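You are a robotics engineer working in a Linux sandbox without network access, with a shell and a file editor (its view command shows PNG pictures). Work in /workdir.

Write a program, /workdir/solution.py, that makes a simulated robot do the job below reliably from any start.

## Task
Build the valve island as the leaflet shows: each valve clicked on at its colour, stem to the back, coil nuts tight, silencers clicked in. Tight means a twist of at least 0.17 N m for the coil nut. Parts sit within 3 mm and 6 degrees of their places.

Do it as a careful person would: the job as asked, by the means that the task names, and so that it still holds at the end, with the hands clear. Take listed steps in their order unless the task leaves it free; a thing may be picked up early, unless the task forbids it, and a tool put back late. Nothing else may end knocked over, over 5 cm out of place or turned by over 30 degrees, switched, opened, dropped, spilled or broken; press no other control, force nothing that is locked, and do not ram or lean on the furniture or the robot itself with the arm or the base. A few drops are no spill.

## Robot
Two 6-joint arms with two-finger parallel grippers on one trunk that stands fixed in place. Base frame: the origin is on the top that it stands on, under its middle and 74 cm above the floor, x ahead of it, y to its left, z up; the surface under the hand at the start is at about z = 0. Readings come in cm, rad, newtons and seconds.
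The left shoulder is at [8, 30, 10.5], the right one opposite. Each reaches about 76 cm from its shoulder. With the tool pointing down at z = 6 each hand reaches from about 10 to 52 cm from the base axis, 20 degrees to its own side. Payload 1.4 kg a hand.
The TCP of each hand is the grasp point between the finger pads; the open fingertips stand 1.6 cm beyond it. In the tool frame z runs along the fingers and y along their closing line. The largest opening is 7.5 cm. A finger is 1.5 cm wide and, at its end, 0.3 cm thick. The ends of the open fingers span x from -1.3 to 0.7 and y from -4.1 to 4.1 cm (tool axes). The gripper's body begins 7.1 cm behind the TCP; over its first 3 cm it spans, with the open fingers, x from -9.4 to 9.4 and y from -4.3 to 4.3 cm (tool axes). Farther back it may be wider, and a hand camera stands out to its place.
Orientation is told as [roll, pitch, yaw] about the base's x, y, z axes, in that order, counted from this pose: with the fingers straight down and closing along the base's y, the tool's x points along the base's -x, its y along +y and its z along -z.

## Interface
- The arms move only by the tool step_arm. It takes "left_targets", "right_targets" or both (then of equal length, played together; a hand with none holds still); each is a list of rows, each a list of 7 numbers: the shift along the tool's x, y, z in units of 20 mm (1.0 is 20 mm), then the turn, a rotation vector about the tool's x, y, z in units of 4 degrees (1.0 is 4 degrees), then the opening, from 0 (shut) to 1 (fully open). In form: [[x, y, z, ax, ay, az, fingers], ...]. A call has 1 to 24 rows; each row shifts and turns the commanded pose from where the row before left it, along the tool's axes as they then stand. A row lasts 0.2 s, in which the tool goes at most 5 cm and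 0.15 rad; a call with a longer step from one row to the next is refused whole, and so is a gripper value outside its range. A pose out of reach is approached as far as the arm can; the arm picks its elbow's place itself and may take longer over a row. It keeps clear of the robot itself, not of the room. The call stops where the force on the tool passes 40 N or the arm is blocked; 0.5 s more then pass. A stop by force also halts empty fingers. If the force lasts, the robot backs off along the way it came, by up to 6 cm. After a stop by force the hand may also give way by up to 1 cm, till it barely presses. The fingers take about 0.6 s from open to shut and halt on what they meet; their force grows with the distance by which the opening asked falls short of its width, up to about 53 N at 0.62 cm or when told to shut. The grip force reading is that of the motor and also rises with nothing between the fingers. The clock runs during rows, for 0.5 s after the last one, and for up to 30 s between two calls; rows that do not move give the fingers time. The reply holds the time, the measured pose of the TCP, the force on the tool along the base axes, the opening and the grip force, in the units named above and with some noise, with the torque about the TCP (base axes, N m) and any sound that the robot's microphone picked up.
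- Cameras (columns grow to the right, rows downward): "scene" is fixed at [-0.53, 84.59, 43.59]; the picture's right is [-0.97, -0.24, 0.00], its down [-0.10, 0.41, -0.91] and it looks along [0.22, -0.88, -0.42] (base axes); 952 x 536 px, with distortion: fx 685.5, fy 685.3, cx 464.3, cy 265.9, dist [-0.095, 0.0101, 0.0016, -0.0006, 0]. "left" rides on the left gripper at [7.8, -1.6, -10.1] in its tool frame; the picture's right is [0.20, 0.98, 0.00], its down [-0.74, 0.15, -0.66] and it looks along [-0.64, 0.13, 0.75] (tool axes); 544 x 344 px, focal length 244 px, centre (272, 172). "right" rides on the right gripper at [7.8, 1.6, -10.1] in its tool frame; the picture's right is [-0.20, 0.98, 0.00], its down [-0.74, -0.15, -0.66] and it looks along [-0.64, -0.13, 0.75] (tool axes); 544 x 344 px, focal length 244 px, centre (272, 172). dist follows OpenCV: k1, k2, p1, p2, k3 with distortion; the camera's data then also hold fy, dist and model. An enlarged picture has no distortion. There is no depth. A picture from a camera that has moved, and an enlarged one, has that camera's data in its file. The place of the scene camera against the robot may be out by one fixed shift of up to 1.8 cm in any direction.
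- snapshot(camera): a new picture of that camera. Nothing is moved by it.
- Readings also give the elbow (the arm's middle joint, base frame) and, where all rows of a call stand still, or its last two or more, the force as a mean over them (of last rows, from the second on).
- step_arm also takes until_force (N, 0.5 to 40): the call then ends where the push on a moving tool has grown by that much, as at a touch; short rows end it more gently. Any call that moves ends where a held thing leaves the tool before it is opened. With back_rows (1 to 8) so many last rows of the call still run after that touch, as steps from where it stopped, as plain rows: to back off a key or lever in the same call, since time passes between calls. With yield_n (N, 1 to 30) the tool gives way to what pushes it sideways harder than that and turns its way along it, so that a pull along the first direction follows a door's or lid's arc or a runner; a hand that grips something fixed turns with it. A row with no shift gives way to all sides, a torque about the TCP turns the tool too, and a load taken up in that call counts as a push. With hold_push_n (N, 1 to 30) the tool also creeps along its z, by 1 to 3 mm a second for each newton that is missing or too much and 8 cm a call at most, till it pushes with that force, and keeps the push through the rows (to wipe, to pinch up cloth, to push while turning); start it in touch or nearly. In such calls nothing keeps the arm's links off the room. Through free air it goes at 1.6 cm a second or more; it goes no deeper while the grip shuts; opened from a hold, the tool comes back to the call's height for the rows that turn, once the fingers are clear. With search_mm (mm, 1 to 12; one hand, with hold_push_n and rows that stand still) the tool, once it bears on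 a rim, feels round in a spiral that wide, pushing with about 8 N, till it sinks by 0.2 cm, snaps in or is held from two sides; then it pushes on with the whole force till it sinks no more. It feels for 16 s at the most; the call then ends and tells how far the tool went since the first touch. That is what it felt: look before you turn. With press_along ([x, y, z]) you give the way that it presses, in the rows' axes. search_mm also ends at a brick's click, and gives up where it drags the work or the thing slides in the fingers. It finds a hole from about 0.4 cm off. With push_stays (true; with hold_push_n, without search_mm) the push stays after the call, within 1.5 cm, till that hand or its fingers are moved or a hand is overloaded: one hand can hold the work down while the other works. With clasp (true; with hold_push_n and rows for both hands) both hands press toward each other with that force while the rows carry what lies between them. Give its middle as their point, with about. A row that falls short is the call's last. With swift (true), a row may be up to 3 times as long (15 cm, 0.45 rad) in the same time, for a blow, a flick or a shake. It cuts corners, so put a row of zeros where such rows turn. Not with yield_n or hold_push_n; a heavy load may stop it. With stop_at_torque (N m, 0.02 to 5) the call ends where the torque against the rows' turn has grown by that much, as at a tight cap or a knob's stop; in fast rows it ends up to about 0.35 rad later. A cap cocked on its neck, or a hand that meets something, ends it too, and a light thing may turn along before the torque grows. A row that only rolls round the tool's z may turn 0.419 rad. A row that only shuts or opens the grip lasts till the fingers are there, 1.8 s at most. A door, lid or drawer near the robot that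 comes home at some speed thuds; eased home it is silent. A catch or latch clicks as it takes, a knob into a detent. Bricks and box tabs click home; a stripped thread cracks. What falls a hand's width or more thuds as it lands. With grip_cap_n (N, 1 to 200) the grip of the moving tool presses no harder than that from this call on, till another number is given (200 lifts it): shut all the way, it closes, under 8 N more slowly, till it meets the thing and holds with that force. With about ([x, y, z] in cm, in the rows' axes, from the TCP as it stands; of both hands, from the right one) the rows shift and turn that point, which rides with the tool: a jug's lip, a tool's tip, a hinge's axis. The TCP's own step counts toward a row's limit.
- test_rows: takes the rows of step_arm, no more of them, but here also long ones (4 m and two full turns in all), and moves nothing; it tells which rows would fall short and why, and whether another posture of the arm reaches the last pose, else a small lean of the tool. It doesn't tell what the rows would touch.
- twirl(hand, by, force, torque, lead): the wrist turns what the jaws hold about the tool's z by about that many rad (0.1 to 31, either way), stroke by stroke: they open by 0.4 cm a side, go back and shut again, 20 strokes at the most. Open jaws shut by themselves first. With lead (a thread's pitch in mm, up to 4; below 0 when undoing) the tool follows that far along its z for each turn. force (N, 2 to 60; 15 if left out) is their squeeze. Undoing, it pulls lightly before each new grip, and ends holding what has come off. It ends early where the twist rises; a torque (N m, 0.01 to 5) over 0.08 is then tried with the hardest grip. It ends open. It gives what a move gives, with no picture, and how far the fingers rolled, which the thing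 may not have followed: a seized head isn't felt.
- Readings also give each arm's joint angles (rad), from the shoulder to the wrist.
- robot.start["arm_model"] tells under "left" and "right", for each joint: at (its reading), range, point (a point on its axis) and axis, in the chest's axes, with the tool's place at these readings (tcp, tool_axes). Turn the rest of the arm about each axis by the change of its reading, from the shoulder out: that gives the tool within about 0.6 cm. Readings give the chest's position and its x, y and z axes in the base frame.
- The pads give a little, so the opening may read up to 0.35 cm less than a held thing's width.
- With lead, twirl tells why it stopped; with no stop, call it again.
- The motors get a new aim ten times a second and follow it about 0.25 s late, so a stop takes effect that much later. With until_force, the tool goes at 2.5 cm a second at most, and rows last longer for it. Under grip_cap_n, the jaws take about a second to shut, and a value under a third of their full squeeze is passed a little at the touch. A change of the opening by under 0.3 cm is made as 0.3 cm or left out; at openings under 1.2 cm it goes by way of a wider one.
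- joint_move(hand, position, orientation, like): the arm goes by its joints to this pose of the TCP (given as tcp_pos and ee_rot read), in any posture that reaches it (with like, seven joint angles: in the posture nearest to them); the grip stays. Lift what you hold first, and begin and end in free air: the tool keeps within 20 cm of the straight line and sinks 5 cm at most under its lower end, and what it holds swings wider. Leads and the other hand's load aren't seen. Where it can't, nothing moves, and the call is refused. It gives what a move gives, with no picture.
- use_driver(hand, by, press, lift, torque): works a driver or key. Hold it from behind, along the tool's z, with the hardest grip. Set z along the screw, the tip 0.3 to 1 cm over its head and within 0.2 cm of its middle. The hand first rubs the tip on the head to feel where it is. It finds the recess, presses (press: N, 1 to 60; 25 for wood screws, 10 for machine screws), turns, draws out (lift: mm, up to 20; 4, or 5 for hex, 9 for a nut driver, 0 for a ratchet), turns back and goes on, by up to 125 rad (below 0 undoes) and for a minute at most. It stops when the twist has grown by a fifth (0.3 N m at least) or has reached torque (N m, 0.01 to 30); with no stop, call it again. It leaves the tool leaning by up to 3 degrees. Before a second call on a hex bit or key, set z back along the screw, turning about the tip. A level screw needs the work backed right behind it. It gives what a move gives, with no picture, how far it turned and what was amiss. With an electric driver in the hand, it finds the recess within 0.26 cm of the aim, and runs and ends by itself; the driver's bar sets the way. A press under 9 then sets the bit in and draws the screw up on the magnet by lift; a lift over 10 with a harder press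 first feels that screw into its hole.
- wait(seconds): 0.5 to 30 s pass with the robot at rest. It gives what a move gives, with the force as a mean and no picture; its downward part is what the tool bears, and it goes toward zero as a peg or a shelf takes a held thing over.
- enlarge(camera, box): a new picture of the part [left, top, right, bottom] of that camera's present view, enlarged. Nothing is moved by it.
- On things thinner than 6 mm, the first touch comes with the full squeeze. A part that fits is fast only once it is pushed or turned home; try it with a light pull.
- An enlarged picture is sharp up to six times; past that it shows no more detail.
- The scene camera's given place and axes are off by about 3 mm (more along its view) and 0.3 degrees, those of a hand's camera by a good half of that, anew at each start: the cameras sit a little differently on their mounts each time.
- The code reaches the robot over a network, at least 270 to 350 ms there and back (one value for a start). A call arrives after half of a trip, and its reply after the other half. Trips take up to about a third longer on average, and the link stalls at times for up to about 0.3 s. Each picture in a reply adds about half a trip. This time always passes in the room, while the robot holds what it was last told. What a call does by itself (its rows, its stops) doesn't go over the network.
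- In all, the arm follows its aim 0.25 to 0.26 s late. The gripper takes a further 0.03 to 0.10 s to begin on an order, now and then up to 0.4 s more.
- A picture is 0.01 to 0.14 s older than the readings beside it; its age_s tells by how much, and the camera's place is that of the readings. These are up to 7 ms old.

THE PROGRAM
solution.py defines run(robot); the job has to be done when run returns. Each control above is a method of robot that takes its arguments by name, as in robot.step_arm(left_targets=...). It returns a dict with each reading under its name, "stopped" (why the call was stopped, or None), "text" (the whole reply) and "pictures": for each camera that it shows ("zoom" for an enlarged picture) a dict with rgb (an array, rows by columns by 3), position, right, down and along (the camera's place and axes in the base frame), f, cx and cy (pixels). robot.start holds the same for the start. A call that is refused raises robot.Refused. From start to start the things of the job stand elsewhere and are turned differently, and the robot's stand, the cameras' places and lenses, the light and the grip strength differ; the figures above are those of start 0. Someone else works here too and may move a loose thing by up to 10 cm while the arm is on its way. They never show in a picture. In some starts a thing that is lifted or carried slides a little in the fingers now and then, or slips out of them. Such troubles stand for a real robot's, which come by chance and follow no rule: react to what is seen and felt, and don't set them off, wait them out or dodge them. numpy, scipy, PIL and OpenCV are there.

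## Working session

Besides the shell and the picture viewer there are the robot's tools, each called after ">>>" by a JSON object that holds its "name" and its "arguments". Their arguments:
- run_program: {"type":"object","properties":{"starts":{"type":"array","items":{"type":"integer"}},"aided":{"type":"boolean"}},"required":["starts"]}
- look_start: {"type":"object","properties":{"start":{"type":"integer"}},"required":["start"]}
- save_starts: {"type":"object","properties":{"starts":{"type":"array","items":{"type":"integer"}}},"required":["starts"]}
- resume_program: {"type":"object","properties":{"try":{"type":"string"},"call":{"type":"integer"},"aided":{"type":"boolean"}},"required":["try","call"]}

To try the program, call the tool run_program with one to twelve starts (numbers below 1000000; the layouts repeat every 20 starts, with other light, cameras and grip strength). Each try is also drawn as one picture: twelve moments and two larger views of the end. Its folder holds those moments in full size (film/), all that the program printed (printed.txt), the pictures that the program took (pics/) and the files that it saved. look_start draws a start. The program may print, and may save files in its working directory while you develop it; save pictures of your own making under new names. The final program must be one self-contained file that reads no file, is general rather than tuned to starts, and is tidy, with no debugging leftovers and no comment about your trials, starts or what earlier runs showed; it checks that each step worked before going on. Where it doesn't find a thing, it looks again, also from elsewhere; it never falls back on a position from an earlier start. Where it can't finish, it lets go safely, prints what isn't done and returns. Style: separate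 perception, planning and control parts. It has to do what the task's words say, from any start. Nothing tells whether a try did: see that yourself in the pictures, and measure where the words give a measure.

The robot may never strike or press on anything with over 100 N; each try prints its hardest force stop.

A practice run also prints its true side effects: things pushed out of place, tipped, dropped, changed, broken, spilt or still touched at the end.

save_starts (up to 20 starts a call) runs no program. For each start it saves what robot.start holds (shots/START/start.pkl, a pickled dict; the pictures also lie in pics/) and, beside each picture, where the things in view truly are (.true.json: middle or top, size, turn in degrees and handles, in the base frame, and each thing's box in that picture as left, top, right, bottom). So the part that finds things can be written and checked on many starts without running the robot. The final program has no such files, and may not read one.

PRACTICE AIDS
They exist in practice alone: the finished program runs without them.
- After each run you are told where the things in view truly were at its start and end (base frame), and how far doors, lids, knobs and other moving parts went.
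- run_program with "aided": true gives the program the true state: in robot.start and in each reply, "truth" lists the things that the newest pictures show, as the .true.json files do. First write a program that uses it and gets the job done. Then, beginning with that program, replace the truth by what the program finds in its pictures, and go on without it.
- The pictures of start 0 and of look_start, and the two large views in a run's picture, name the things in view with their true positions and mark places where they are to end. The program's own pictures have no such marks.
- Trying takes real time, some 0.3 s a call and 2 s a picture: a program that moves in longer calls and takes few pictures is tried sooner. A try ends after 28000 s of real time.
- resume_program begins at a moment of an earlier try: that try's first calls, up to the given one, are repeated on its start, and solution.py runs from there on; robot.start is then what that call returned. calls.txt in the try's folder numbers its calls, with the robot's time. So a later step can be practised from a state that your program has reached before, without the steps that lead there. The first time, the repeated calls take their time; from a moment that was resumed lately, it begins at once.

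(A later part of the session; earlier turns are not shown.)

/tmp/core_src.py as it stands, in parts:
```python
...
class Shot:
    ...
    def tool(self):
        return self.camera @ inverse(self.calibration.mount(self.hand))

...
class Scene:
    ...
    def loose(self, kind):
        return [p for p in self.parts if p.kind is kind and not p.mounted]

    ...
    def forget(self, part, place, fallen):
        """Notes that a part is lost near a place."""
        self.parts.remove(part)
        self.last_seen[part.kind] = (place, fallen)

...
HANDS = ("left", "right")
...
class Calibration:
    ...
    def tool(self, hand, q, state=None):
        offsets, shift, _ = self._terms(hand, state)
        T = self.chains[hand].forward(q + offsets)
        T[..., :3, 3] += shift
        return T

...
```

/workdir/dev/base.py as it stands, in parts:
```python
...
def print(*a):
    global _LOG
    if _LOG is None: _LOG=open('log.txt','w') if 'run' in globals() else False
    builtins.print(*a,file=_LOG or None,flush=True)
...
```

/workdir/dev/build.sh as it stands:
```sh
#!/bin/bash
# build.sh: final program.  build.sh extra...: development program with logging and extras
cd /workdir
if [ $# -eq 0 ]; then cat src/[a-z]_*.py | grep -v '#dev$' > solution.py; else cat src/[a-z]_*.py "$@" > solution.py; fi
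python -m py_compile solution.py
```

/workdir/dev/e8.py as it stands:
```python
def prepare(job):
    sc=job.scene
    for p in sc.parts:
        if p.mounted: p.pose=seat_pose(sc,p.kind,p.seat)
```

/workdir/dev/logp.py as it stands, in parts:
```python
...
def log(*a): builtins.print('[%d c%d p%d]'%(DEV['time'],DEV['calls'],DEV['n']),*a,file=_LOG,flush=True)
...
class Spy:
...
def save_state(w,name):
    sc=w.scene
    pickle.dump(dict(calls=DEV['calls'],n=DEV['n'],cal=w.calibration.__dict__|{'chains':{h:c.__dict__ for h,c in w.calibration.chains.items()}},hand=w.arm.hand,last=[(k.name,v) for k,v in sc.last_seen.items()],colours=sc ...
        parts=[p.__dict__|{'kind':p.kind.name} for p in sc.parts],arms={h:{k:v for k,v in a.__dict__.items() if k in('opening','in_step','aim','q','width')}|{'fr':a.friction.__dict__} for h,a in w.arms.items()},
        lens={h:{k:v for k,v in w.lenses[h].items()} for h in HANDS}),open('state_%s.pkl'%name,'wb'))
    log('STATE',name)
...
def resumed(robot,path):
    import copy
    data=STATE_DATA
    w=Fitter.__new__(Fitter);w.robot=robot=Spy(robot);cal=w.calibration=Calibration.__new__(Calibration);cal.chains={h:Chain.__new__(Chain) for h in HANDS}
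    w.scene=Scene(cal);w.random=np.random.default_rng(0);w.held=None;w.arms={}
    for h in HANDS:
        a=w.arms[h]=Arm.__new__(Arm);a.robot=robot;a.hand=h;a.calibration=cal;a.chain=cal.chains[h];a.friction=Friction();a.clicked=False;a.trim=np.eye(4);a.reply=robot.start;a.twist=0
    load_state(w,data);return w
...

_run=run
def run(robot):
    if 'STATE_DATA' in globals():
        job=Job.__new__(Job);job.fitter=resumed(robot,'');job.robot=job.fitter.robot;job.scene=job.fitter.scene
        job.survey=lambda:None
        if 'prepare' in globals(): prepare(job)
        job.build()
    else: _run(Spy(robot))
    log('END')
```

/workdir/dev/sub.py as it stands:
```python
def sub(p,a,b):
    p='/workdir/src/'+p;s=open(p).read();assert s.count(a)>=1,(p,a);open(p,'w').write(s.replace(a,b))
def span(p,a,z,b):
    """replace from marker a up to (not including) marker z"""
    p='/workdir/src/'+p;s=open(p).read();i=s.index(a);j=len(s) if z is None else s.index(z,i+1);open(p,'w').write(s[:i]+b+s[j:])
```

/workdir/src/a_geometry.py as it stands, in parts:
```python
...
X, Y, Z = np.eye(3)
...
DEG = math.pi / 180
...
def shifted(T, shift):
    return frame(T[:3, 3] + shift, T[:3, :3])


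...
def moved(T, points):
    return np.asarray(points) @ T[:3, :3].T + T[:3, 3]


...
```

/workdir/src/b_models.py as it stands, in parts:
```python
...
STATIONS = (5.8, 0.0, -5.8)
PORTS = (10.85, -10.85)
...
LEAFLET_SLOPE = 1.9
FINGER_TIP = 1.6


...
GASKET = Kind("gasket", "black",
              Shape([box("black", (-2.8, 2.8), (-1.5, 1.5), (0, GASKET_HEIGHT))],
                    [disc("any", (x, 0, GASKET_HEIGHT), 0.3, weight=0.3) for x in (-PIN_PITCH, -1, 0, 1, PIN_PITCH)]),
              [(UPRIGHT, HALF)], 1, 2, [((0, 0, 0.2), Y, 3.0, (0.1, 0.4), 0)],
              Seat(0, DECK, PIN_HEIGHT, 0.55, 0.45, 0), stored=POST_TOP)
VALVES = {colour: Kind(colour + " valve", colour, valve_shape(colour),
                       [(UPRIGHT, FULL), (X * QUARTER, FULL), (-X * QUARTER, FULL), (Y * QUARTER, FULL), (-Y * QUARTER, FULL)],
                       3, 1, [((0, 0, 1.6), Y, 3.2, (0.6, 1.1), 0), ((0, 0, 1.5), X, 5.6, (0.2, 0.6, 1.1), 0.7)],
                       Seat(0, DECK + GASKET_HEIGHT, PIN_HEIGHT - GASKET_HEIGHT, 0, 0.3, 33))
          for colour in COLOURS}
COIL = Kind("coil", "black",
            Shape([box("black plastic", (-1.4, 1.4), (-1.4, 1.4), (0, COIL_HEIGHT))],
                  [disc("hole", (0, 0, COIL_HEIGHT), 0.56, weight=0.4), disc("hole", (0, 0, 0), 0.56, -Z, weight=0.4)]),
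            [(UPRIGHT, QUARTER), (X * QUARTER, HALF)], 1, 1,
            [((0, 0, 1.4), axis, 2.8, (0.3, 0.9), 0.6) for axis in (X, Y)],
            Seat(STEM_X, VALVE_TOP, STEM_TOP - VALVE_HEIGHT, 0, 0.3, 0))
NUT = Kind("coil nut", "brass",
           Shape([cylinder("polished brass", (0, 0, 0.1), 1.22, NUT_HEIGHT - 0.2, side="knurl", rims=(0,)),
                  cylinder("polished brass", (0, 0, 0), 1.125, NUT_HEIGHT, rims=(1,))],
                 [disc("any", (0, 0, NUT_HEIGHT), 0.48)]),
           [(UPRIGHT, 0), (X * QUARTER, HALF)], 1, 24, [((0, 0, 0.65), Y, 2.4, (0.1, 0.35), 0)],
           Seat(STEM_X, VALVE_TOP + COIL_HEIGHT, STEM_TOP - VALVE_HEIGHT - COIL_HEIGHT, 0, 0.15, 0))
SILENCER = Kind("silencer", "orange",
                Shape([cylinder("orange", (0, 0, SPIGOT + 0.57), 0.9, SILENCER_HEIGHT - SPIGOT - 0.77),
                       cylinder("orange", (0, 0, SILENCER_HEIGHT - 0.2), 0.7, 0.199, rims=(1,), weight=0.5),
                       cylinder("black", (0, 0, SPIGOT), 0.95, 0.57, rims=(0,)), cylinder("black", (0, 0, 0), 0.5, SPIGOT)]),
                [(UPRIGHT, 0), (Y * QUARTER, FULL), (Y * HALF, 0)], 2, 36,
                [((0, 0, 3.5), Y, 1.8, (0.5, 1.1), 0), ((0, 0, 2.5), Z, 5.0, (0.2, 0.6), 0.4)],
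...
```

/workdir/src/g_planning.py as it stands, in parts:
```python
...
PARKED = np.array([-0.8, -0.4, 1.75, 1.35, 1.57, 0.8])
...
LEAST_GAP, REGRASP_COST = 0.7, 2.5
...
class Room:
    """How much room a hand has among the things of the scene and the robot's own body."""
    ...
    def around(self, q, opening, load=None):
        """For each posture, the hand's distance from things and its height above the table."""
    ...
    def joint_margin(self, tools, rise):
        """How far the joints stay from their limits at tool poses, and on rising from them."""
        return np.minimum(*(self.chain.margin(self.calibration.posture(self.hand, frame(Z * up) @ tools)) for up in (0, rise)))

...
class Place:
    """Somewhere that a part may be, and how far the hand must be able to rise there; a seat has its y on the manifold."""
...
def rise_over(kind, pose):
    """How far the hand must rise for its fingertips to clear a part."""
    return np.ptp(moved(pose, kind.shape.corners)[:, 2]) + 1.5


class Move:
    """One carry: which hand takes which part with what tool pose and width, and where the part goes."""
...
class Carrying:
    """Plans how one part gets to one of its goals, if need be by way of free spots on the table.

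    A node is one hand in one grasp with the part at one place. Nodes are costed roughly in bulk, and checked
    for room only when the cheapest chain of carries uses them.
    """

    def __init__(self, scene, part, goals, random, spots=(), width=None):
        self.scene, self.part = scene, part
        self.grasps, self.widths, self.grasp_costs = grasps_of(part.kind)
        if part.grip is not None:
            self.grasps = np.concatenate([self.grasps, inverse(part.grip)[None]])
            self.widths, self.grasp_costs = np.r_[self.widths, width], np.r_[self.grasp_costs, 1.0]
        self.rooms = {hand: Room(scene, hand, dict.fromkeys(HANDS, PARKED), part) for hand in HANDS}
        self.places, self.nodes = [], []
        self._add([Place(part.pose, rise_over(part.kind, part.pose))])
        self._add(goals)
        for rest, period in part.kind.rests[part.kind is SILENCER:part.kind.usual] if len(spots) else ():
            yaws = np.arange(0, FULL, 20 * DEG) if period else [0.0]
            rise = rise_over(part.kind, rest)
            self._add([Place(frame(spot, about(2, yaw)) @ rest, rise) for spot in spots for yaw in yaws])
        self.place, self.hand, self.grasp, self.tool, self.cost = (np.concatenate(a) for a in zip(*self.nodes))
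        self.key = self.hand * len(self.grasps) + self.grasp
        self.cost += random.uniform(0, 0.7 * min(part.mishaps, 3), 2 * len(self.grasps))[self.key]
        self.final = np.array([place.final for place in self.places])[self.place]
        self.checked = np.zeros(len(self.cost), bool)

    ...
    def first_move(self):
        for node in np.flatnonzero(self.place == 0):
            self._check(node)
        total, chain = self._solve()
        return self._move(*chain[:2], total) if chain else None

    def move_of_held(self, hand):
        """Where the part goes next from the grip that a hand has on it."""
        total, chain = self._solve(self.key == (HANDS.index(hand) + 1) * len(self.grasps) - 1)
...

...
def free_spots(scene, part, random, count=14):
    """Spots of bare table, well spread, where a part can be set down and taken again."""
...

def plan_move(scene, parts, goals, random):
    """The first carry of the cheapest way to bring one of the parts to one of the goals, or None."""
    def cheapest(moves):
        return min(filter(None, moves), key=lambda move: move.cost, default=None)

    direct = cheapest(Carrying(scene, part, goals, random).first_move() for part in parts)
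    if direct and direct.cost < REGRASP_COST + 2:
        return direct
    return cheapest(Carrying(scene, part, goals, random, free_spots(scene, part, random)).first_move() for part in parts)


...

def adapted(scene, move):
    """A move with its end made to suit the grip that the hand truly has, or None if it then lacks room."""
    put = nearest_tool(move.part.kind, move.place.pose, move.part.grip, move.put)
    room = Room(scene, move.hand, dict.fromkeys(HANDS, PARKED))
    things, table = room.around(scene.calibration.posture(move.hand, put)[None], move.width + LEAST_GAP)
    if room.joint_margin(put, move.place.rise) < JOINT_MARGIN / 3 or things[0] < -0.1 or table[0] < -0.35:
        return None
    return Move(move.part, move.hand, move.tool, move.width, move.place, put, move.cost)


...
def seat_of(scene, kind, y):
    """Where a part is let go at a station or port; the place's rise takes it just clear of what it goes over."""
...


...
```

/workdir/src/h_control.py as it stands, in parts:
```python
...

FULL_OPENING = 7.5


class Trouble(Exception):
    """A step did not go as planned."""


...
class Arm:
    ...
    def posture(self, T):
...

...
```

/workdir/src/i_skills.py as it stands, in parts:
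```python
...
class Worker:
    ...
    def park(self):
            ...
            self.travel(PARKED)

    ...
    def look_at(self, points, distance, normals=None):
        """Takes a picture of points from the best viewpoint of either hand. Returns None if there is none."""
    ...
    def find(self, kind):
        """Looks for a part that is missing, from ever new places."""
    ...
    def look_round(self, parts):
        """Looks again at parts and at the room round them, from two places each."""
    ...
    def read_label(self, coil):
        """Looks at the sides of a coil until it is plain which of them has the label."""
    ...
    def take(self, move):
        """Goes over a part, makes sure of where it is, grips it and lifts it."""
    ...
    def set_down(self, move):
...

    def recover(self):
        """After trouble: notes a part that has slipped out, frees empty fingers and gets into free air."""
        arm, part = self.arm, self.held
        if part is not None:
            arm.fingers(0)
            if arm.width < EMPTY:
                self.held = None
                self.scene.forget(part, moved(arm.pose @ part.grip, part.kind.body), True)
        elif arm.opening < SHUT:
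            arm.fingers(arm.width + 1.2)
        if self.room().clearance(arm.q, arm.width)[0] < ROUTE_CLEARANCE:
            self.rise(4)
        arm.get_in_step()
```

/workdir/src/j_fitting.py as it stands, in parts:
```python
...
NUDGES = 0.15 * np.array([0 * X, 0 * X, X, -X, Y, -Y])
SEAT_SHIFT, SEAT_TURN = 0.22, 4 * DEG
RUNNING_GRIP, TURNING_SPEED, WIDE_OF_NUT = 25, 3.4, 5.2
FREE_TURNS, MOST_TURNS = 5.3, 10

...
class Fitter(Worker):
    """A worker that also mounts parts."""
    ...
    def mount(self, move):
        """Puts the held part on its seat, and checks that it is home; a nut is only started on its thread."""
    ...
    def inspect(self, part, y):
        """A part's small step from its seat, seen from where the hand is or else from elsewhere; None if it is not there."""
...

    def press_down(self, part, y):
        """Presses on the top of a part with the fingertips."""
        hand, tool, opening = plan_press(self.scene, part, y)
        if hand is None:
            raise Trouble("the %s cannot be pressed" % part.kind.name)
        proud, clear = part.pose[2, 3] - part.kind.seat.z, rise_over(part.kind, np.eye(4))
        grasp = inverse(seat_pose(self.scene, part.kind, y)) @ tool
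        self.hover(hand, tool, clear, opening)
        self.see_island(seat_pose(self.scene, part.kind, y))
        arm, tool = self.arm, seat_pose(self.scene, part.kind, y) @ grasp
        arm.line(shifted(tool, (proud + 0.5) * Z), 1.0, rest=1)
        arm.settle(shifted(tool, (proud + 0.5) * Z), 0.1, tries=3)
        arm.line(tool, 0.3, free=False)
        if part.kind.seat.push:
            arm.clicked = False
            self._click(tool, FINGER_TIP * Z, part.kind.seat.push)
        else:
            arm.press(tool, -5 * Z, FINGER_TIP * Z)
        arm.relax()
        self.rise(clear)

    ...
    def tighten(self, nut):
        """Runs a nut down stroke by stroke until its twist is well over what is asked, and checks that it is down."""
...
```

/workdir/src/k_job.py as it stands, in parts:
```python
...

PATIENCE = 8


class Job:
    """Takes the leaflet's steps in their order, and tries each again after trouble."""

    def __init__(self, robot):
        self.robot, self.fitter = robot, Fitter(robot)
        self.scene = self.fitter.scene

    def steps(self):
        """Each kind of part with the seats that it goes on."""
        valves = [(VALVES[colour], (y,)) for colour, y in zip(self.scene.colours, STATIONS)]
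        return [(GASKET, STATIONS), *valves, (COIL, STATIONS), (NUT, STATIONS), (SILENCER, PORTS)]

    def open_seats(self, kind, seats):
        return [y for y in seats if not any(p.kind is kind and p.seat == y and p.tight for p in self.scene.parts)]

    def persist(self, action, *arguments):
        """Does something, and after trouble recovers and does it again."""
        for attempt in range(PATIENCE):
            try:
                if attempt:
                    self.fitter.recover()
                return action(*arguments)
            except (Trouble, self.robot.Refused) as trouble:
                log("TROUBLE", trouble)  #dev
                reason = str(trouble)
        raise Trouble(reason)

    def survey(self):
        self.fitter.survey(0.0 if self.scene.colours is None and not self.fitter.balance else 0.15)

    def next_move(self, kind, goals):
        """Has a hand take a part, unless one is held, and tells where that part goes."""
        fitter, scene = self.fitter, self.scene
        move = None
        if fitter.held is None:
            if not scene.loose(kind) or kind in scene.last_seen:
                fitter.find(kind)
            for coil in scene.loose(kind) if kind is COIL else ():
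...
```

```bash
cd /workdir/dev; cat > /tmp/ed.py <<'E'
import sys;sys.path.insert(0,'/workdir/dev')
from sub import *
# variety
sub('g_planning.py','''    for room only when the cheapest chain of carries uses them.
    """

    def __init__(self, scene, part, goals, random, spots=(), width=None):''','''    for room only when the cheapest chain of carries uses them. The slant is a further cost on the directions of
    the tool's axes, which brings about other grasps than those that have led to trouble.
    """

    def __init__(self, scene, part, goals, slant, spots=(), width=None):''')
sub('g_planning.py','''        self.cost += random.uniform(0, 0.7 * min(part.mishaps, 3), 2 * len(self.grasps))[self.key]
''','''        self.cost += (self.tool[:, :3, :3] * slant).sum((1, 2)) + np.linalg.norm(slant, axis=0).sum()
''')
span('g_planning.py','def plan_move(','def adapted','''def plan_move(scene, parts, goals, random, variety):
    """The first carry of the cheapest way to bring one of the parts to one of the goals, or None."""
    def cheapest(moves):
        return min(filter(None, moves), key=lambda move: move.cost, default=None)

    slant = random.normal(0, 0.15, (3, 3)) * variety
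    direct = cheapest(Carrying(scene, part, goals, slant).first_move() for part in parts)
    if direct and direct.cost < REGRASP_COST + 2:
        return direct
    return cheapest(Carrying(scene, part, goals, slant, free_spots(scene, part, random)).first_move() for part in parts)


def plan_held(scene, part, hand, width, goals, random):
    """The carry for a part that is in a hand already, or None."""
    return Carrying(scene, part, goals, np.zeros((3, 3)), free_spots(scene, part, random), width).move_of_held(hand)


def plan_lay_down(scene, part, hand, tool, random):
    """A carry that lays a held part on the nearest bare table just as it hangs, or None."""
    room, pose = Room(scene, hand, dict.fromkeys(HANDS, PARKED)), tool @ part.grip
    lowest = min(moved(pose, part.kind.shape.corners)[:, 2].min(), tool[2, 3] - FINGER_TIP)
    for shift in sorted(free_spots(scene, part, random, 40) - np.r_[pose[:2, 3], lowest], key=np.linalg.norm):
        put = shifted(tool, shift)
        q = scene.calibration.posture(hand, put)
        if room.joint_margin(put, 4) > 0 and room.around(q[None], FULL_OPENING)[0][0] > 0:
            return Move(part, hand, tool, None, Place(shifted(pose, shift), rise_over(part.kind, pose)), put, 0)
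    return None


''')
sub('h_control.py','''FULL_OPENING = 7.5


class Trouble''','''
class Trouble''')
sub('b_models.py','FINGER_TIP = 1.6\n','FINGER_TIP, FULL_OPENING = 1.6, 7.5\n')
span('k_job.py','PATIENCE = 8',None,'''PATIENCE = 8


class Job:
    """Takes the leaflet's steps in their order, and tries each again after trouble."""

    def __init__(self, robot):
        self.robot, self.fitter = robot, Fitter(robot)
        self.scene, self.attempt = self.fitter.scene, 0

    def steps(self):
        """Each kind of part with the seats that it goes on."""
        valves = [(VALVES[colour], (y,)) for colour, y in zip(self.scene.colours, STATIONS)]
        return [(GASKET, STATIONS), *valves, (COIL, STATIONS), (NUT, STATIONS), (SILENCER, PORTS)]

    def open_seats(self, kind, seats):
        return [y for y in seats if not any(p.kind is kind and p.seat == y and p.tight for p in self.scene.parts)]

    def undone(self):
        """What is left to do, in words."""
        if self.scene.colours is None:
            return ["everything"]
        return ["%d x %s" % (len(left), kind.name) for kind, seats in self.steps() if (left := self.open_seats(kind, seats))]

    def persist(self, action, *arguments):
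        """Does something, and after trouble recovers and does it again."""
        for self.attempt in range(PATIENCE):
            try:
                if self.attempt:
                    self.fitter.recover()
                return action(*arguments)
            except (Trouble, self.robot.Refused) as trouble:
                log("TROUBLE", trouble)  #dev
                reason = str(trouble)
        raise Trouble(reason)

    def survey(self):
        self.fitter.survey(0.15 if self.attempt else 0.0)

    def next_move(self, kind, goals):
        """Has a hand take a part, unless one is held, and tells where that part goes."""
        fitter, scene = self.fitter, self.scene
        move = None
        if fitter.held is None:
            if not scene.loose(kind) or kind in scene.last_seen:
                fitter.find(kind)
            for coil in scene.loose(kind) if kind is COIL else ():
                fitter.read_label(coil)
            move = plan_move(scene, scene.loose(kind), goals, fitter.random, np.clip(self.attempt - 1, 0, 3))
            if move is None:
                fitter.look_round(scene.loose(kind))
                raise Trouble("no %s can be gripped" % kind.name)
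            fitter.take(move)
            move = adapted(scene, move)
        move = move or plan_held(scene, fitter.held, fitter.arm.hand, fitter.arm.width, goals, fitter.random)
        if move is None:
            fitter.lay_down()
            raise Trouble("the %s cannot be mounted from its grip" % kind.name)
        return move

    def install(self, kind, seats):
        """Gets one more part of a kind onto one of the seats, by way of the table if it must be gripped anew."""
        fitter, parts = self.fitter, self.scene.parts
        for _ in range(6):
            started = [p for p in parts if p.kind is kind and p.mounted and not p.tight]
            if started:
                return fitter.tighten(started[0])
            move = self.next_move(kind, [seat_of(self.scene, kind, y) for y in seats])
            if not move.place.final:
                fitter.set_down(move)
                continue
            fitter.mount(move)
            if move.part.tight:
                return None
        raise Trouble("the %s cannot be brought to its seat" % kind.name)

    def build(self):
        """Builds the island. Returns the faults that a last look at it shows."""
        self.persist(self.survey)
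        save_state(self.fitter, "survey")  #dev
        for kind, seats in self.steps():
            while left := self.open_seats(kind, seats):
                self.persist(self.install, kind, left)
                save_state(self.fitter, "p%d" % sum(p.mounted for p in self.scene.parts))  #dev
        return self.persist(self.fitter.review)

    def withdraw(self):
        """Lays down what is held, and takes the hands clear."""
        if self.fitter.held is not None:
            self.fitter.recover()
        if self.fitter.held is not None:
            self.fitter.lay_down()
        self.fitter.park()


def run(robot):
    job = Job(robot)
    job = resume_job(robot) or job  #dev
    try:
        faults = job.build()
    except Trouble as trouble:
        faults = [str(trouble)]
    try:
        job.persist(job.withdraw)
    except Trouble as trouble:
        faults.append("the hands are not clear: %s" % trouble)
    faults += ["not mounted: " + left for left in job.undone()]
    print("Not done: " + "; ".join(faults) if faults else "The valve island is built.")
''')
sub('i_skills.py','''    def recover(self):''','''    def lay_down(self):
        """Gets rid of the held part without dropping it."""
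        move = plan_lay_down(self.scene, self.held, self.arm.hand, self.arm.pose, self.random)
        if move is None:
            raise Trouble("there is no room to lay the %s down" % self.held.kind.name)
        self.set_down(move)
        self.scene.forget(move.part, move.part.middle, True)

    def recover(self):''')
sub('j_fitting.py','''    def press_down(self, part, y):''','''    def review(self):
        """Looks at every part that is in sight on the island. Returns what is amiss."""
        faults = []
        self.look_at(moved(self.scene.manifold, [(-1.5, y, z) for y in STATIONS for z in (5, 8)]), 22, -X[None])
        for part in [part for part in self.scene.parts if part.mounted and part.kind is not GASKET]:
            off = self.inspect(part, part.seat)
            if off is None or np.linalg.norm(off[:3]) > PLACE_SHIFT or np.linalg.norm(off[3:]) > PLACE_TURN:
                faults.append("a %s does not seem to sit in its place" % part.kind.name)
        return faults

    def press_down(self, part, y):''')
sub('j_fitting.py','''SEAT_SHIFT, SEAT_TURN = 0.22, 4 * DEG
''','''SEAT_SHIFT, SEAT_TURN = 0.22, 4 * DEG
PLACE_SHIFT, PLACE_TURN = 0.3, 6 * DEG
''')
s=open('/workdir/dev/logp.py').read()
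i=s.index('_run=run')
s=s[:i]+'''_run=run
_Job_init=Job.__init__
def _job_init(self,robot):
    if 'STATE_DATA' in globals():
        self.fitter=resumed(robot._r,'');self.robot=self.fitter.robot;self.scene=self.fitter.scene;self.attempt=0
        self.survey=lambda:None
        if 'prepare' in globals(): prepare(self)
    else: _Job_init(self,robot)
Job.__init__=_job_init
def run(robot):
    _run(Spy(robot))
    log('END','real %d s'%(time.time()-_T0),'cpu %d'%time.process_time())
'''
open('/workdir/dev/logp.py','w').write(s)
sub('k_job.py','''    job = resume_job(robot) or job  #dev
''','')
E
python /tmp/ed.py; cd ..; dev/rb.sh 027 p13 e8.py
```

```text
runs/027_start10/state_p13.pkl call 893
```

>>> {"name": "resume_program", "arguments": {"try": "027_start10", "call": 893, "aided": true}}

```text
start 10: the program ran to its end; ended at 2238 s after 60 calls; force stops 0; side effects: none; picture: runs/028_start10/film.png
truly, at the start (base frame, cm): black gasket middle [43.2, 18.8, 1.6], turned -90.0 degrees; solenoid coil middle [11.4, -9.3, 1.4], turned -30.0 degrees; black gasket middle [43.2, 12.8, 1.6], turned -90.0 degrees; solenoid coil middle [30.1, -11.6, 1.4], turned 71.0 degrees; black gasket middle [43.2, 6.8, 1.6], turned -90.0 degrees; solenoid coil middle [36.2, -5.1, 1.4], turned 145.0 degrees; red valve middle [33.1, 7.1, 1.6], turned 32.0 degrees; coil nut middle [17.2, 10.6, 0.7], turned 7.0 degrees; yellow valve middle [26.0, 27.3, 3.4], turned -64.0 degrees; coil nut middle [36.5, 22.5, 0.7], turned -172.0 degrees; blue valve middle [34.2, 15.8, 3.4], turned -81.0 degrees; coil nut middle [34.6, 29.4, 0.7], turned 117.0 degrees; silencer middle [43.2, 0.8, 2.9], turned -90.0 degrees; silencer middle [37.6, -14.6, 0.9], turned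 -110.0 degrees; new element middle [20.7, -29.0, 1.7], turned -90.0 degrees; filter bowl middle [20.7, -42.0, 8.2], turned -90.0 degrees
truly, at the end (base frame, cm): black gasket middle [24.2, 2.0, 2.8], turned -90.0 degrees; solenoid coil middle [25.2, 2.0, 7.4], turned -91.0 degrees; black gasket middle [24.2, 13.6, 2.8], turned -90.0 degrees; solenoid coil middle [25.2, 7.8, 7.4], turned -90.0 degrees; black gasket middle [24.2, 7.8, 2.8], turned -91.0 degrees; solenoid coil middle [25.2, 13.6, 7.4], turned -91.0 degrees; red valve middle [24.2, 13.6, 6.4], turned -91.0 degrees; coil nut middle [25.2, 13.6, 9.4], turned -174.0 degrees; yellow valve middle [24.2, 7.8, 6.4], turned -91.0 degrees; coil nut middle [25.2, 2.0, 9.4], turned 141.0 degrees; blue valve middle [24.2, 2.0, 6.4], turned -91.0 degrees; coil nut middle [25.2, 7.8, 9.4], turned -50.0 degrees; silencer middle [24.2, 18.6, 3.7], turned -150.0 degrees; silencer middle [24.2, -3.0, 3.7], turned -44.0 degrees; baffle nut middle [20.7, -42.0, 9.4], turned -90.0 degrees; filter bowl middle [20.7, -42.0, 8.2], turned -90.0 degrees
The valve island is built.
```

```bash
cd /workdir; cut -c1-220 runs/028*/log.txt
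```

```text
[0 c893 p118] STATE survey
[2145 c897 p119] take silencer right shift [-0.61 -0.11 -0.11] tilt 44 open 3.8 q 0.60 TRUTH [37.6, -14.6, 0.9] yaw -110.0 tilt 91 err [-0.6  -0.34 -0.1 ] -> -10.85
[2151 c900 p119]   at grasp [-0.03  0.02 -0.03] width 1.64 1.8 52.6
[2154 c902 p120]   grip q 0.50 share 0.87 [-0.42  0.06  0.51 -0.14 -0.    0.03]
[2164 c905 p121]   grip q 0.90 share 0.89 [-0.04 -0.05 -0.13  0.03 -0.03 -0.01]
[2166 c907 p122]   grip q 0.90 share 0.89 [-0.    0.01 -0.02 -0.09 -0.1  -0.07]
[2166 c907 p122]   over [-0.08 -0.03  1.66  0.44 -0.24  0.  ] TRUTH [24.1, -3.0, 5.4] yaw -44.0 tilt 1 err [-0.01  0.17 -0.05]
[2174 c911 p122]   entered [ 0.17 -0.08  0.13 -0.31 -0.8   0.  ] [-2.2, 1.8, 1.9]
[2176 c912 p122]    push 10 [ 0.08 -0.12 -0.33] [-1.3, -0.1, 11.3] False
[2176 c913 p123]   grip q 0.91 share 0.88 [ 0.02  0.01  0.03 -0.    0.27  0.  ]
[2183 c917 p124]   off seat silencer q 0.83 0.84 share 1.00 [-0.06  0.02  0.15 -0.09  0.41  0.  ] TRUTH [24.2, -3.0, 3.8] yaw -44.0 tilt 0 err [0.01 0.18 0.05]
[2197 c923 p125]    push 10 [-0.07 -0.    0.11] [-0.3, 0.5, 13.0] False
[2198 c924 p125]    TEXT heard: snap
[2198 c924 p125]    push 13 [-0.07 -0.05 -0.04] [-1.1, 0.1, 14.8] True
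[2204 c927 p126]   off seat silencer q 0.89 0.89 share 1.00 [ 0.    0.03  0.04  0.18 -0.19  0.  ] TRUTH [24.2, -3.0, 3.7] yaw -44.0 tilt 0 err [0.05 0.19 0.04]
[2204 c927 p126] STATE p14
[2207 c930 p128]   off seat coil q 0.83 0.81 share 0.75 [ 0.03  0.01 -0.03  0.7  -0.64 -0.53] TRUTH [25.2, 13.6, 7.4] yaw -91.0 tilt 0 err [ 0.09  0.21 -0.03]
[2207 c931 p129]   off seat coil q 0.79 0.80 share 0.69 [ 0.05 -0.01 -0.01  0.22  0.3   0.11] TRUTH [25.2, 7.8, 7.4] yaw -90.0 tilt 0 err [ 0.11  0.2  -0.01]
[2207 c932 p130]   off seat coil q 0.84 0.85 share 0.57 [ 0.02 -0.03  0.02  0.1   0.47 -0.77] TRUTH [25.2, 2.0, 7.4] yaw -91.0 tilt 0 err [0.06 0.18 0.02]
[2207 c933 p131]   off seat red valve q 0.74 0.73 share 0.63 [ 0.02  0.02 -0.02  0.38  0.09 -0.53] TRUTH [24.2, 13.6, 6.4] yaw -91.0 tilt 0 err [ 0.08  0.21 -0.07]
[2207 c934 p132]   off seat yellow valve q 0.88 0.89 share 0.58 [-0.   -0.02  0.02  0.35 -0.2  -0.98] TRUTH [24.2, 7.8, 6.4] yaw -91.0 tilt 0 err [ 0.03  0.18 -0.03]
[2207 c935 p133]   off seat blue valve q 0.69 0.69 share 0.61 [ 0.    0.02 -0.02  0.69  0.36 -0.47] TRUTH [24.2, 2.0, 6.4] yaw -91.0 tilt 0 err [ 0.04  0.2  -0.07]
[2207 c936 p134]   off seat coil nut q 0.90 0.94 share 0.25 [-0.01 -0.01  0.06  0.12 -0.45 -0.02] TRUTH [25.2, 2.0, 9.4] yaw 141.0 tilt 0 err [0.   0.21 0.11]
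[2215 c939 p136]   off seat coil nut q 0.89 0.89 share 1.00 [0.   0.03 0.13 0.17 0.38 0.  ] TRUTH [25.2, 2.0, 9.4] yaw 141.0 tilt 0 err [0.01 0.21 0.18]
[2221 c943 p139]   off seat coil nut q 0.87 0.87 share 1.00 [ 0.02 -0.02  0.02  0.52  0.29  0.  ] TRUTH [25.2, 13.6, 9.4] yaw -174.0 tilt 0 err [0.08 0.17 0.07]
[2221 c944 p140]   off seat coil nut q 0.83 0.83 share 1.00 [ 0.   -0.03  0.08  0.97 -0.31  0.05] TRUTH [25.2, 7.8, 9.4] yaw -50.0 tilt 0 err [0.06 0.15 0.13]
[2226 c948 p143]   off seat silencer q 0.91 0.92 share 0.98 [ 0.02 -0.03  0.04  0.53 -0.45  0.01] TRUTH [24.2, 18.6, 3.7] yaw -150.0 tilt 0 err [0.1  0.19 0.04]
[2226 c949 p144]   off seat silencer q 0.00 0.00 share 0.00 [0.  0.  0.2 0.  0.  0. ] TRUTH [24.2, -3.0, 3.7] yaw -44.0 tilt 0 err [0.11 0.13 0.2 ]
[2232 c952 p146]   off seat silencer q 0.90 0.90 share 0.98 [ 0.05  0.04  0.03 -0.15 -0.25 -0.03] TRUTH [24.2, -3.0, 3.7] yaw -44.0 tilt 0 err [0.15 0.18 0.03]
[2238 c953 p146] END real 248 s cpu 8
```

```bash
cd /workdir; dev/build.sh dev/logp.py
```

```text
(no output)
```

>>> {"name": "run_program", "arguments": {"starts": [1,2,3], "aided": true}}

```text
start 1: the program ran to its end; ended at 679 s after 275 calls; force stops 0; side effects: none; picture: runs/029_start1/film.png
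truly, at the start (base frame, cm): black gasket middle [43.3, 28.5, 1.6], turned -88.0 degrees; black gasket middle [43.2, 22.8, 1.6], turned -90.0 degrees; solenoid coil middle [20.7, 3.6, 1.4], turned -113.0 degrees; black gasket middle [43.2, 16.8, 1.6], turned -90.0 degrees; solenoid coil middle [23.4, -1.2, 1.4], turned -88.0 degrees; red valve middle [33.2, 10.2, 3.4], turned -89.0 degrees; coil nut middle [12.7, 37.1, 0.7], turned -101.0 degrees; yellow valve middle [31.0, 34.4, 1.6], turned -100.0 degrees; coil nut middle [19.2, 45.3, 0.7], turned 67.0 degrees; blue valve middle [33.7, 19.5, 1.6], turned 50.0 degrees; coil nut middle [31.8, 42.7, 0.7], turned 66.0 degrees; silencer middle [43.2, 10.8, 2.9], turned -90.0 degrees; silencer middle [39.3, 5.3, 0.9], turned -106.0 degrees; filter bowl middle [20.7, -32.0, 8.2], turned -90.0 degrees; bowl guard middle [20.7, -32.0, 7.7], turned -90.0 degrees; air filter leaflet middle [47.6, -34.0, 13.3], turned -90.0 degrees
truly, at the end (base frame, cm): black gasket middle [24.2, 12.0, 2.8], turned -90.0 degrees; solenoid coil middle [10.0, 13.9, 1.4], turned -28.0 degrees; black gasket middle [24.2, 23.6, 2.8], turned -90.0 degrees; solenoid coil middle [20.7, 3.6, 1.4], turned -113.0 degrees; black gasket middle [24.2, 17.8, 2.8], turned -90.0 degrees; solenoid coil middle [23.4, -1.2, 1.4], turned -88.0 degrees; red valve middle [24.2, 23.6, 6.4], turned -90.0 degrees; coil nut middle [12.7, 37.1, 0.7], turned -101.0 degrees; yellow valve middle [24.2, 17.8, 6.4], turned -90.0 degrees; coil nut middle [19.2, 45.3, 0.7], turned 67.0 degrees; blue valve middle [24.2, 12.0, 6.4], turned -90.0 degrees; coil nut middle [31.8, 42.7, 0.7], turned 66.0 degrees; silencer middle [43.2, 10.8, 2.9], turned -90.0 degrees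; silencer middle [39.3, 5.3, 0.9], turned -106.0 degrees; baffle nut middle [20.7, -32.0, 9.4], turned -90.0 degrees; filter bowl middle [20.7, -32.0, 8.2], turned -90.0 degrees
Not done: the right arm was stopped: out of reach; not mounted: 3 x coil; not mounted: 3 x coil nut; not mounted: 2 x silencer

start 2: the program ran to its end; ended at 1896 s after 743 calls; force stops 0; side effects: none; picture: runs/029_start2/film.png
truly, at the start (base frame, cm): black gasket middle [48.2, 23.8, 1.6], turned -90.0 degrees; solenoid coil middle [25.2, -6.9, 1.4], turned -29.0 degrees; black gasket middle [48.2, 17.8, 1.6], turned -90.0 degrees; solenoid coil middle [35.1, -9.3, 1.4], turned 121.0 degrees; black gasket middle [48.2, 11.8, 1.6], turned -90.0 degrees; solenoid coil middle [36.9, -2.4, 1.4], turned -87.0 degrees; red valve middle [37.6, 11.9, 3.4], turned -87.0 degrees; coil nut middle [32.7, 36.0, 0.7], turned -151.0 degrees; yellow valve middle [39.2, 26.3, 3.4], turned -90.0 degrees; coil nut middle [19.6, 20.4, 0.7], turned 33.0 degrees; blue valve middle [41.6, 19.6, 1.6], turned 62.0 degrees; coil nut middle [28.5, 31.4, 0.7], turned -95.0 degrees; silencer middle [37.6, 3.4, 0.9], turned -90.0 degrees; silencer middle [43.8, 1.6, 0.9], turned -120.0 degrees; air filter leaflet middle [52.6, -39.0, 13.3], turned -90.0 degrees; baffle nut middle [25.7, -37.0, 9.4], turned -90.0 degrees
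truly, at the end (base frame, cm): black gasket middle [29.2, 7.0, 2.8], turned -90.0 degrees; solenoid coil middle [30.2, 12.7, 7.4], turned -92.0 degrees; black gasket middle [29.2, 18.6, 2.8], turned -90.0 degrees; solenoid coil middle [30.2, 6.9, 7.4], turned -91.0 degrees; black gasket middle [29.2, 12.8, 2.8], turned -90.0 degrees; solenoid coil middle [30.1, 18.6, 7.4], turned -90.0 degrees; red valve middle [29.2, 18.6, 6.4], turned -91.0 degrees; coil nut middle [30.2, 7.0, 9.5], turned 125.0 degrees; yellow valve middle [29.2, 12.8, 6.4], turned -91.0 degrees; coil nut middle [30.2, 18.6, 9.5], turned 165.0 degrees; blue valve middle [29.2, 7.0, 6.4], turned -91.0 degrees; coil nut middle [30.2, 12.8, 9.4], turned 155.0 degrees; silencer middle [29.2, 23.6, 3.7], turned 69.0 degrees; silencer middle [29.2, 2.0, 3.7], turned -38.0 degrees; baffle nut middle [25.7, -37.0, 9.4], turned -90.0 degrees; filter bowl middle [25.7, -37.0, 8.2], turned -90.0 degrees
Not done: a blue valve does not seem to sit in its place

start 3: the program ran to its end; ended at 1897 s after 757 calls; force stops 0; side effects: none; picture: runs/029_start3/film.png
truly, at the start (base frame, cm): black gasket middle [43.2, 13.8, 1.6], turned -90.0 degrees; solenoid coil middle [10.4, -14.3, 1.4], turned -166.0 degrees; black gasket middle [43.2, 7.8, 1.6], turned -90.0 degrees; solenoid coil middle [40.0, -21.1, 1.4], turned 147.0 degrees; solenoid coil middle [35.5, -11.8, 1.4], turned 154.0 degrees; red valve middle [33.2, 0.8, 1.6], turned -166.0 degrees; yellow valve middle [33.7, 16.6, 1.6], turned -175.0 degrees; coil nut middle [23.8, 23.6, 0.7], turned 18.0 degrees; blue valve middle [31.8, 9.1, 3.4], turned -91.0 degrees; coil nut middle [37.9, 24.1, 0.7], turned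 -161.0 degrees; silencer middle [43.2, -4.2, 2.9], turned -90.0 degrees; silencer middle [44.2, -15.5, 0.9], turned -2.0 degrees; valve ball middle [38.7, 41.0, 2.1], turned -90.0 degrees; new element middle [20.7, -34.0, 1.7], turned -90.0 degrees; valve ball middle [38.7, 45.4, 2.1], turned -90.0 degrees; baffle nut middle [20.7, -47.0, 9.4], turned -90.0 degrees
truly, at the end (base frame, cm): black gasket middle [24.2, 2.8, 2.8], turned -90.0 degrees; solenoid coil middle [25.2, 8.5, 7.4], turned -92.0 degrees; black gasket middle [24.2, 8.6, 2.8], turned -91.0 degrees; solenoid coil middle [25.2, 2.8, 7.4], turned -91.0 degrees; black gasket middle [24.2, -3.0, 2.8], turned -91.0 degrees; solenoid coil middle [25.2, -3.0, 7.4], turned -90.0 degrees; red valve middle [24.2, 8.6, 6.4], turned -91.0 degrees; coil nut middle [25.2, -3.0, 9.4], turned -151.0 degrees; yellow valve middle [24.2, 2.8, 6.4], turned -91.0 degrees; coil nut middle [25.2, 8.6, 9.4], turned -47.0 degrees; blue valve middle [24.2, -3.0, 6.4], turned -91.0 degrees; coil nut middle [25.2, 2.8, 9.4], turned -105.0 degrees; silencer middle [24.2, -8.0, 3.7], turned -111.0 degrees; silencer middle [24.2, 13.6, 3.7], turned 33.0 degrees; baffle nut middle [20.7, -47.0, 9.4], turned -90.0 degrees; filter bowl middle [20.7, -47.0, 8.2], turned -90.0 degrees
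Not done: a coil does not seem to sit in its place
```

```bash
cd /workdir; for d in runs/029* runs/030* runs/031*; do echo $d; grep -E "TROUBLE|STOPPED|END|STATE|thud" $d/log.txt | cut -c1-150 | tr '\n' ';'; echo; done
```

```text
runs/029_start1
[117 c45 p15] STATE survey;[171 c66 p20] STATE p1;[207 c87 p25] STATE p2;[245 c109 p30] STATE p3;[296 c136 p35] STATE p4;[427 c192 p46] STATE p5;[552 c250 p57] STATE p6;[570 c253 p57] TROUBLE the right arm was stopped: out of reach;[574 c257 p59] TROUBLE no free route;[574 c257 p59] TROUBLE no free route;[599 c258 p59] TROUBLE the right arm was stopped: out of reach;[607 c260 p59] TROUBLE the right arm was stopped: out of reach;[609 c261 p59] TROUBLE no free route;[625 c262 p59] TROUBLE the right arm was stopped: out of reach;[629 c264 p59] TROUBLE the right arm was stopped: out of reach;[638 c266 p59] TROUBLE the right arm was stopped: out of reach;[646 c268 p59] TROUBLE the right arm was stopped: out of reach;[655 c270 p59] TROUBLE the right arm was stopped: out of reach;[663 c272 p59] TROUBLE the right arm was stopped: out of reach;[678 c275 p59] END real 417 s cpu 118;
runs/029_start2
[117 c45 p15] STATE survey;[169 c66 p20] STATE p1;[208 c88 p25] STATE p2;[248 c110 p30] STATE p3;[304 c140 p35] STATE p4;[357 c168 p40] STATE p5;[363 c170 p41] TROUBLE the blue valve is not where it was;[401 c188 p46] TROUBLE the blue valve has moved;[500 c231 p54] STATE p6;[577 c266 p65] STATE p7;[618 c287 p70] STATE p8;[685 c317 p75] STATE p9;[1028 c428 p83] STATE p10;[1352 c535 p91] STATE p11;[1654 c629 p99] STATE p12;[1743 c667 p107] STATE p13;[1848 c713 p115] STATE p14;[1895 c743 p137] END real 1240 s cpu 74;
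runs/029_start3
[125 c46 p15] STATE survey;[184 c68 p20] STATE p1;[227 c92 p25] STATE p2;[267 c115 p30] STATE p3;[391 c170 p41] STATE p4;[512 c224 p52] STATE p5;[562 c250 p57] STATE p6;[587 c263 p64] TROUBLE the left arm was stopped: out of reach;[630 c287 p69] STATE p7;[689 c316 p74] STATE p8;[734 c339 p79] STATE p9;[1093 c459 p87] STATE p10;[1408 c564 p96] STATE p11;[1717 c666 p104] STATE p12;[1783 c696 p109] STATE p13;[1870 c737 p117] STATE p14;[1896 c757 p133] END real 1189 s cpu 64;
runs/030*

runs/031*
grep: runs/030*/log.txt: No such file or directory
grep: runs/031*/log.txt: No such file or directory
```

```bash
cd /workdir; sed -n '/STATE p6/,$p' runs/029_start1/log.txt | cut -c1-260 | head -30; sed -n 250,260p runs/029_start1/calls.txt | cut -c1-300; echo; sed -n '/STATE p6/,/STATE p7/p' runs/029_start3/log.txt | cut -c1-260 | head -20;  sed -n '/STATE p14/,$p' runs/029_start[23]/log.txt | grep -E "off seat (coil|.*valve) q" | grep -E "^\[1[89]" | cut -c1-200
```

```text
[552 c250 p57] STATE p6
[570 c253 p57]    TEXT right hand out of reach, approached as far as the arm can: row 1 (row 1: the arm would meet the other arm; short by 0.7 cm and 0.017 rad)
[570 c253 p57] TROUBLE the right arm was stopped: out of reach
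[574 c257 p59] label [ 2.  -1.6 -1.  -1. ] -27.624508621372208 TRUTH [10.0, 13.9, 1.4] yaw -28.0 tilt 0 err [ 0.27 -0.56 -0.04]
[574 c257 p59] TROUBLE no free route
[574 c257 p59] TROUBLE no free route
[599 c258 p59]    TEXT right hand out of reach, approached as far as the arm can: row 4 (row 4: the arm would meet the other arm; short by 0.8 cm and 0.017 rad)
[599 c258 p59] TROUBLE the right arm was stopped: out of reach
[607 c260 p59]    TEXT right hand out of reach, approached as far as the arm can: row 1 (row 1: the arm would meet the other arm; short by 0.5 cm and 0.0 rad)
[607 c260 p59] TROUBLE the right arm was stopped: out of reach
[609 c261 p59] TROUBLE no free route
[625 c262 p59]    TEXT right hand out of reach, approached as far as the arm can: row 1 (row 1: the arm would meet the other arm; short by 0.4 cm and 0.0 rad)
[625 c262 p59] TROUBLE the right arm was stopped: out of reach
[629 c264 p59]    TEXT right hand out of reach, approached as far as the arm can: row 2 (row 2: the arm would meet the other arm; short by 1.5 cm and 0.017 rad)
[629 c264 p59] TROUBLE the right arm was stopped: out of reach
[638 c266 p59]    TEXT right hand out of reach, approached as far as the arm can: row 2 (row 2: the arm would meet the other arm; short by 0.9 cm and 0.0 rad)
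[638 c266 p59] TROUBLE the right arm was stopped: out of reach
[646 c268 p59]    TEXT right hand out of reach, approached as far as the arm can: row 2 (row 2: the arm would meet the other arm; short by 1.6 cm and 0.035 rad)
[646 c268 p59] TROUBLE the right arm was stopped: out of reach
[655 c270 p59]    TEXT right hand out of reach, approached as far as the arm can: row 1 (row 1: the arm would meet the other arm; short by 0.7 cm and 0.017 rad)
[655 c270 p59] TROUBLE the right arm was stopped: out of reach
[663 c272 p59]    TEXT right hand out of reach, approached as far as the arm can: row 1 (row 1: the arm would meet the other arm; short by 1.9 cm and 0.052 rad)
[663 c272 p59] TROUBLE the right arm was stopped: out of reach
[678 c275 p59] END real 417 s cpu 118
250 552.9 s enlarge
251 557.4 s step_arm
252 569.3 s step_arm
253 570.4 s step_arm
254 571.4 s joint_move
255 574.4 s step_arm
256 574.7 s snapshot
257 575.3 s enlarge
258 599.0 s step_arm
259 600.0 s joint_move
260 607.9 s step_arm

[562 c250 p57] STATE p6
[567 c253 p59] label [ 1.97 -1.   -0.76 -2.81] -165.31064916188112 TRUTH [10.4, -14.3, 1.4] yaw -166.0 tilt 0 err [-0.01 -0.42  0.23]
[573 c256 p61] label [ 2.   -1.93 -0.82  0.  ] -205.5841347729318 TRUTH [35.5, -11.8, 1.4] yaw 154.0 tilt 0 err [ 0.18 -0.38 -0.1 ]
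[577 c259 p63] label [ 1.83 -2.09 -0.27  0.  ] -212.58729783428345 TRUTH [40.0, -21.1, 1.4] yaw 147.0 tilt 0 err [-0.01 -0.74  0.03]
[583 c261 p64] take coil left shift [-0.04  0.    0.05] tilt 8 open 4.8 q 0.92 TRUTH [10.4, -14.3, 1.4] yaw -166.0 tilt 0 err [-0.06 -0.42  0.28] -> 5.8
[587 c263 p64]    TEXT left hand out of reach, approached as far as the arm can: row 7 (row 7: the arm would meet the robot's body; short by 0.4 cm and 0.0 rad)
[587 c263 p64] TROUBLE the left arm was stopped: out of reach
[593 c267 p65] take coil left shift [-0.01 -0.01  0.  ] tilt 8 open 4.8 q 0.93 TRUTH [10.4, -14.3, 1.4] yaw -166.0 tilt 0 err [-0.07 -0.44  0.28] -> 5.8
[599 c270 p65]   at grasp [ 0.06 -0.03 -0.05] width 2.73 2.8 55.2
[602 c272 p66]   grip q 0.81 share 0.99 [ 0.17  0.12 -0.13  0.15 -0.5  -0.22]
[606 c274 p67]   grip q 0.81 share 0.99 [ 0.03 -0.03 -0.03 -0.09 -0.5   0.06]
[614 c279 p68]   grip q 0.80 share 0.99 [-0.   -0.01 -0.01 -0.02 -0.   -0.07]
[614 c279 p68]   over [-0.03 -0.01  4.13  0.05 -0.03 -0.02] TRUTH [25.0, 8.6, 11.7] yaw -91.0 tilt 0 err [ 0.13 -0.05 -0.17]
[619 c281 p68]   entered [0.01 0.17 2.66 1.05 0.27 0.07] [-0.1, -1.0, 1.3]
[630 c287 p69]   off seat coil q 0.69 0.74 share 0.91 [ 0.02  0.04 -0.11  0.02 -0.35  0.01] TRUTH [25.1, 8.7, 7.4] yaw -90.0 tilt 0 err [ 0.08 -0.1  -0.11]
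[630 c287 p69] STATE p7
[1854 c716 p117]   off seat coil q 0.52 0.53 share 0.62 [ 0.05 -0.05 -0.01  0.37  0.39 -0.97] TRUTH [30.2, 12.7, 7.4] yaw -92.0 tilt 0 err [ 0.15  0.09 -0.01]
[1859 c719 p119]   off seat coil q 0.57 0.62 share 0.62 [ 0.08  0.02 -0.12 -0.26  0.03 -1.11] TRUTH [30.2, 12.7, 7.4] yaw -92.0 tilt 0 err [ 0.18  0.17 -0.12]
[1859 c720 p120]   off seat coil q 0.59 0.58 share 0.54 [ 0.05 -0.06 -0.21  0.4   0.01 -0.73] TRUTH [30.2, 6.9, 7.4] yaw -91.0 tilt 0 err [ 0.15  0.07 -0.21]
[1859 c721 p121]   off seat coil q 0.70 0.71 share 0.72 [ 0.02  0.02 -0.05  0.78 -0.01 -0.35] TRUTH [30.1, 18.6, 7.4] yaw -90.0 tilt 0 err [ 0.24  0.04 -0.05]
[1859 c722 p122]   off seat red valve q 0.84 0.84 share 0.61 [ 0.   -0.03 -0.06 -1.51  0.36 -0.44] TRUTH [29.2, 18.6, 6.4] yaw -91.0 tilt 0 err [ 0.15  0.1  -0.11]
[1859 c723 p123]   off seat yellow valve q 0.82 0.82 share 0.61 [ 0.01  0.02 -0.09 -0.21  0.14 -0.5 ] TRUTH [29.2, 12.8, 6.4] yaw -91.0 tilt 0 err [ 0.15  0.07 -0.14]
[1884 c741 p137]   off seat blue valve q 0.53 0.52 share 0.45 [ 0.02  0.02  0.04  0.7   0.29 -0.85] TRUTH [29.2, 7.0, 6.4] yaw -91.0 tilt 0 err [ 0.16  0.03 -0.01]
[1875 c740 p119]   off seat coil q 0.63 0.68 share 0.70 [ 0.09  0.01 -0.09  0.78 -0.41 -1.27] TRUTH [25.2, 8.5, 7.4] yaw -92.0 tilt 0 err [ 0.04  0.24 -0.09]
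[1875 c741 p120]   off seat coil q 0.68 0.70 share 0.63 [ 0.03 -0.04 -0.04  0.14 -0.51 -0.59] TRUTH [25.2, -3.0, 7.4] yaw -90.0 tilt 0 err [-0.15  0.11 -0.04]
[1875 c742 p121]   off seat coil q 0.52 0.56 share 0.62 [ 0.06 -0.04 -0.05  0.54 -0.45 -0.32] TRUTH [25.2, 2.8, 7.4] yaw -91.0 tilt 0 err [-0.05  0.1  -0.05]
[1885 c749 p126]   off seat red valve q 0.95 0.96 share 0.31 [ 0.   -0.01  0.1   0.19 -0.   -0.96] TRUTH [24.2, 8.6, 6.4] yaw -91.0 tilt 0 err [-0.04  0.16  0.05]
[1885 c750 p127]   off seat yellow valve q 0.56 0.55 share 0.42 [-0.03 -0.01 -0.02  0.23  0.15 -0.76] TRUTH [24.2, 2.8, 6.4] yaw -91.0 tilt 0 err [-0.12  0.16 -0.07]
[1885 c751 p128]   off seat blue valve q 0.63 0.64 share 0.45 [ 0.02 -0.01 -0.05  1.52 -0.25 -0.93] TRUTH [24.2, -3.0, 6.4] yaw -91.0 tilt 0 err [-0.16  0.08 -0.1 ]
```

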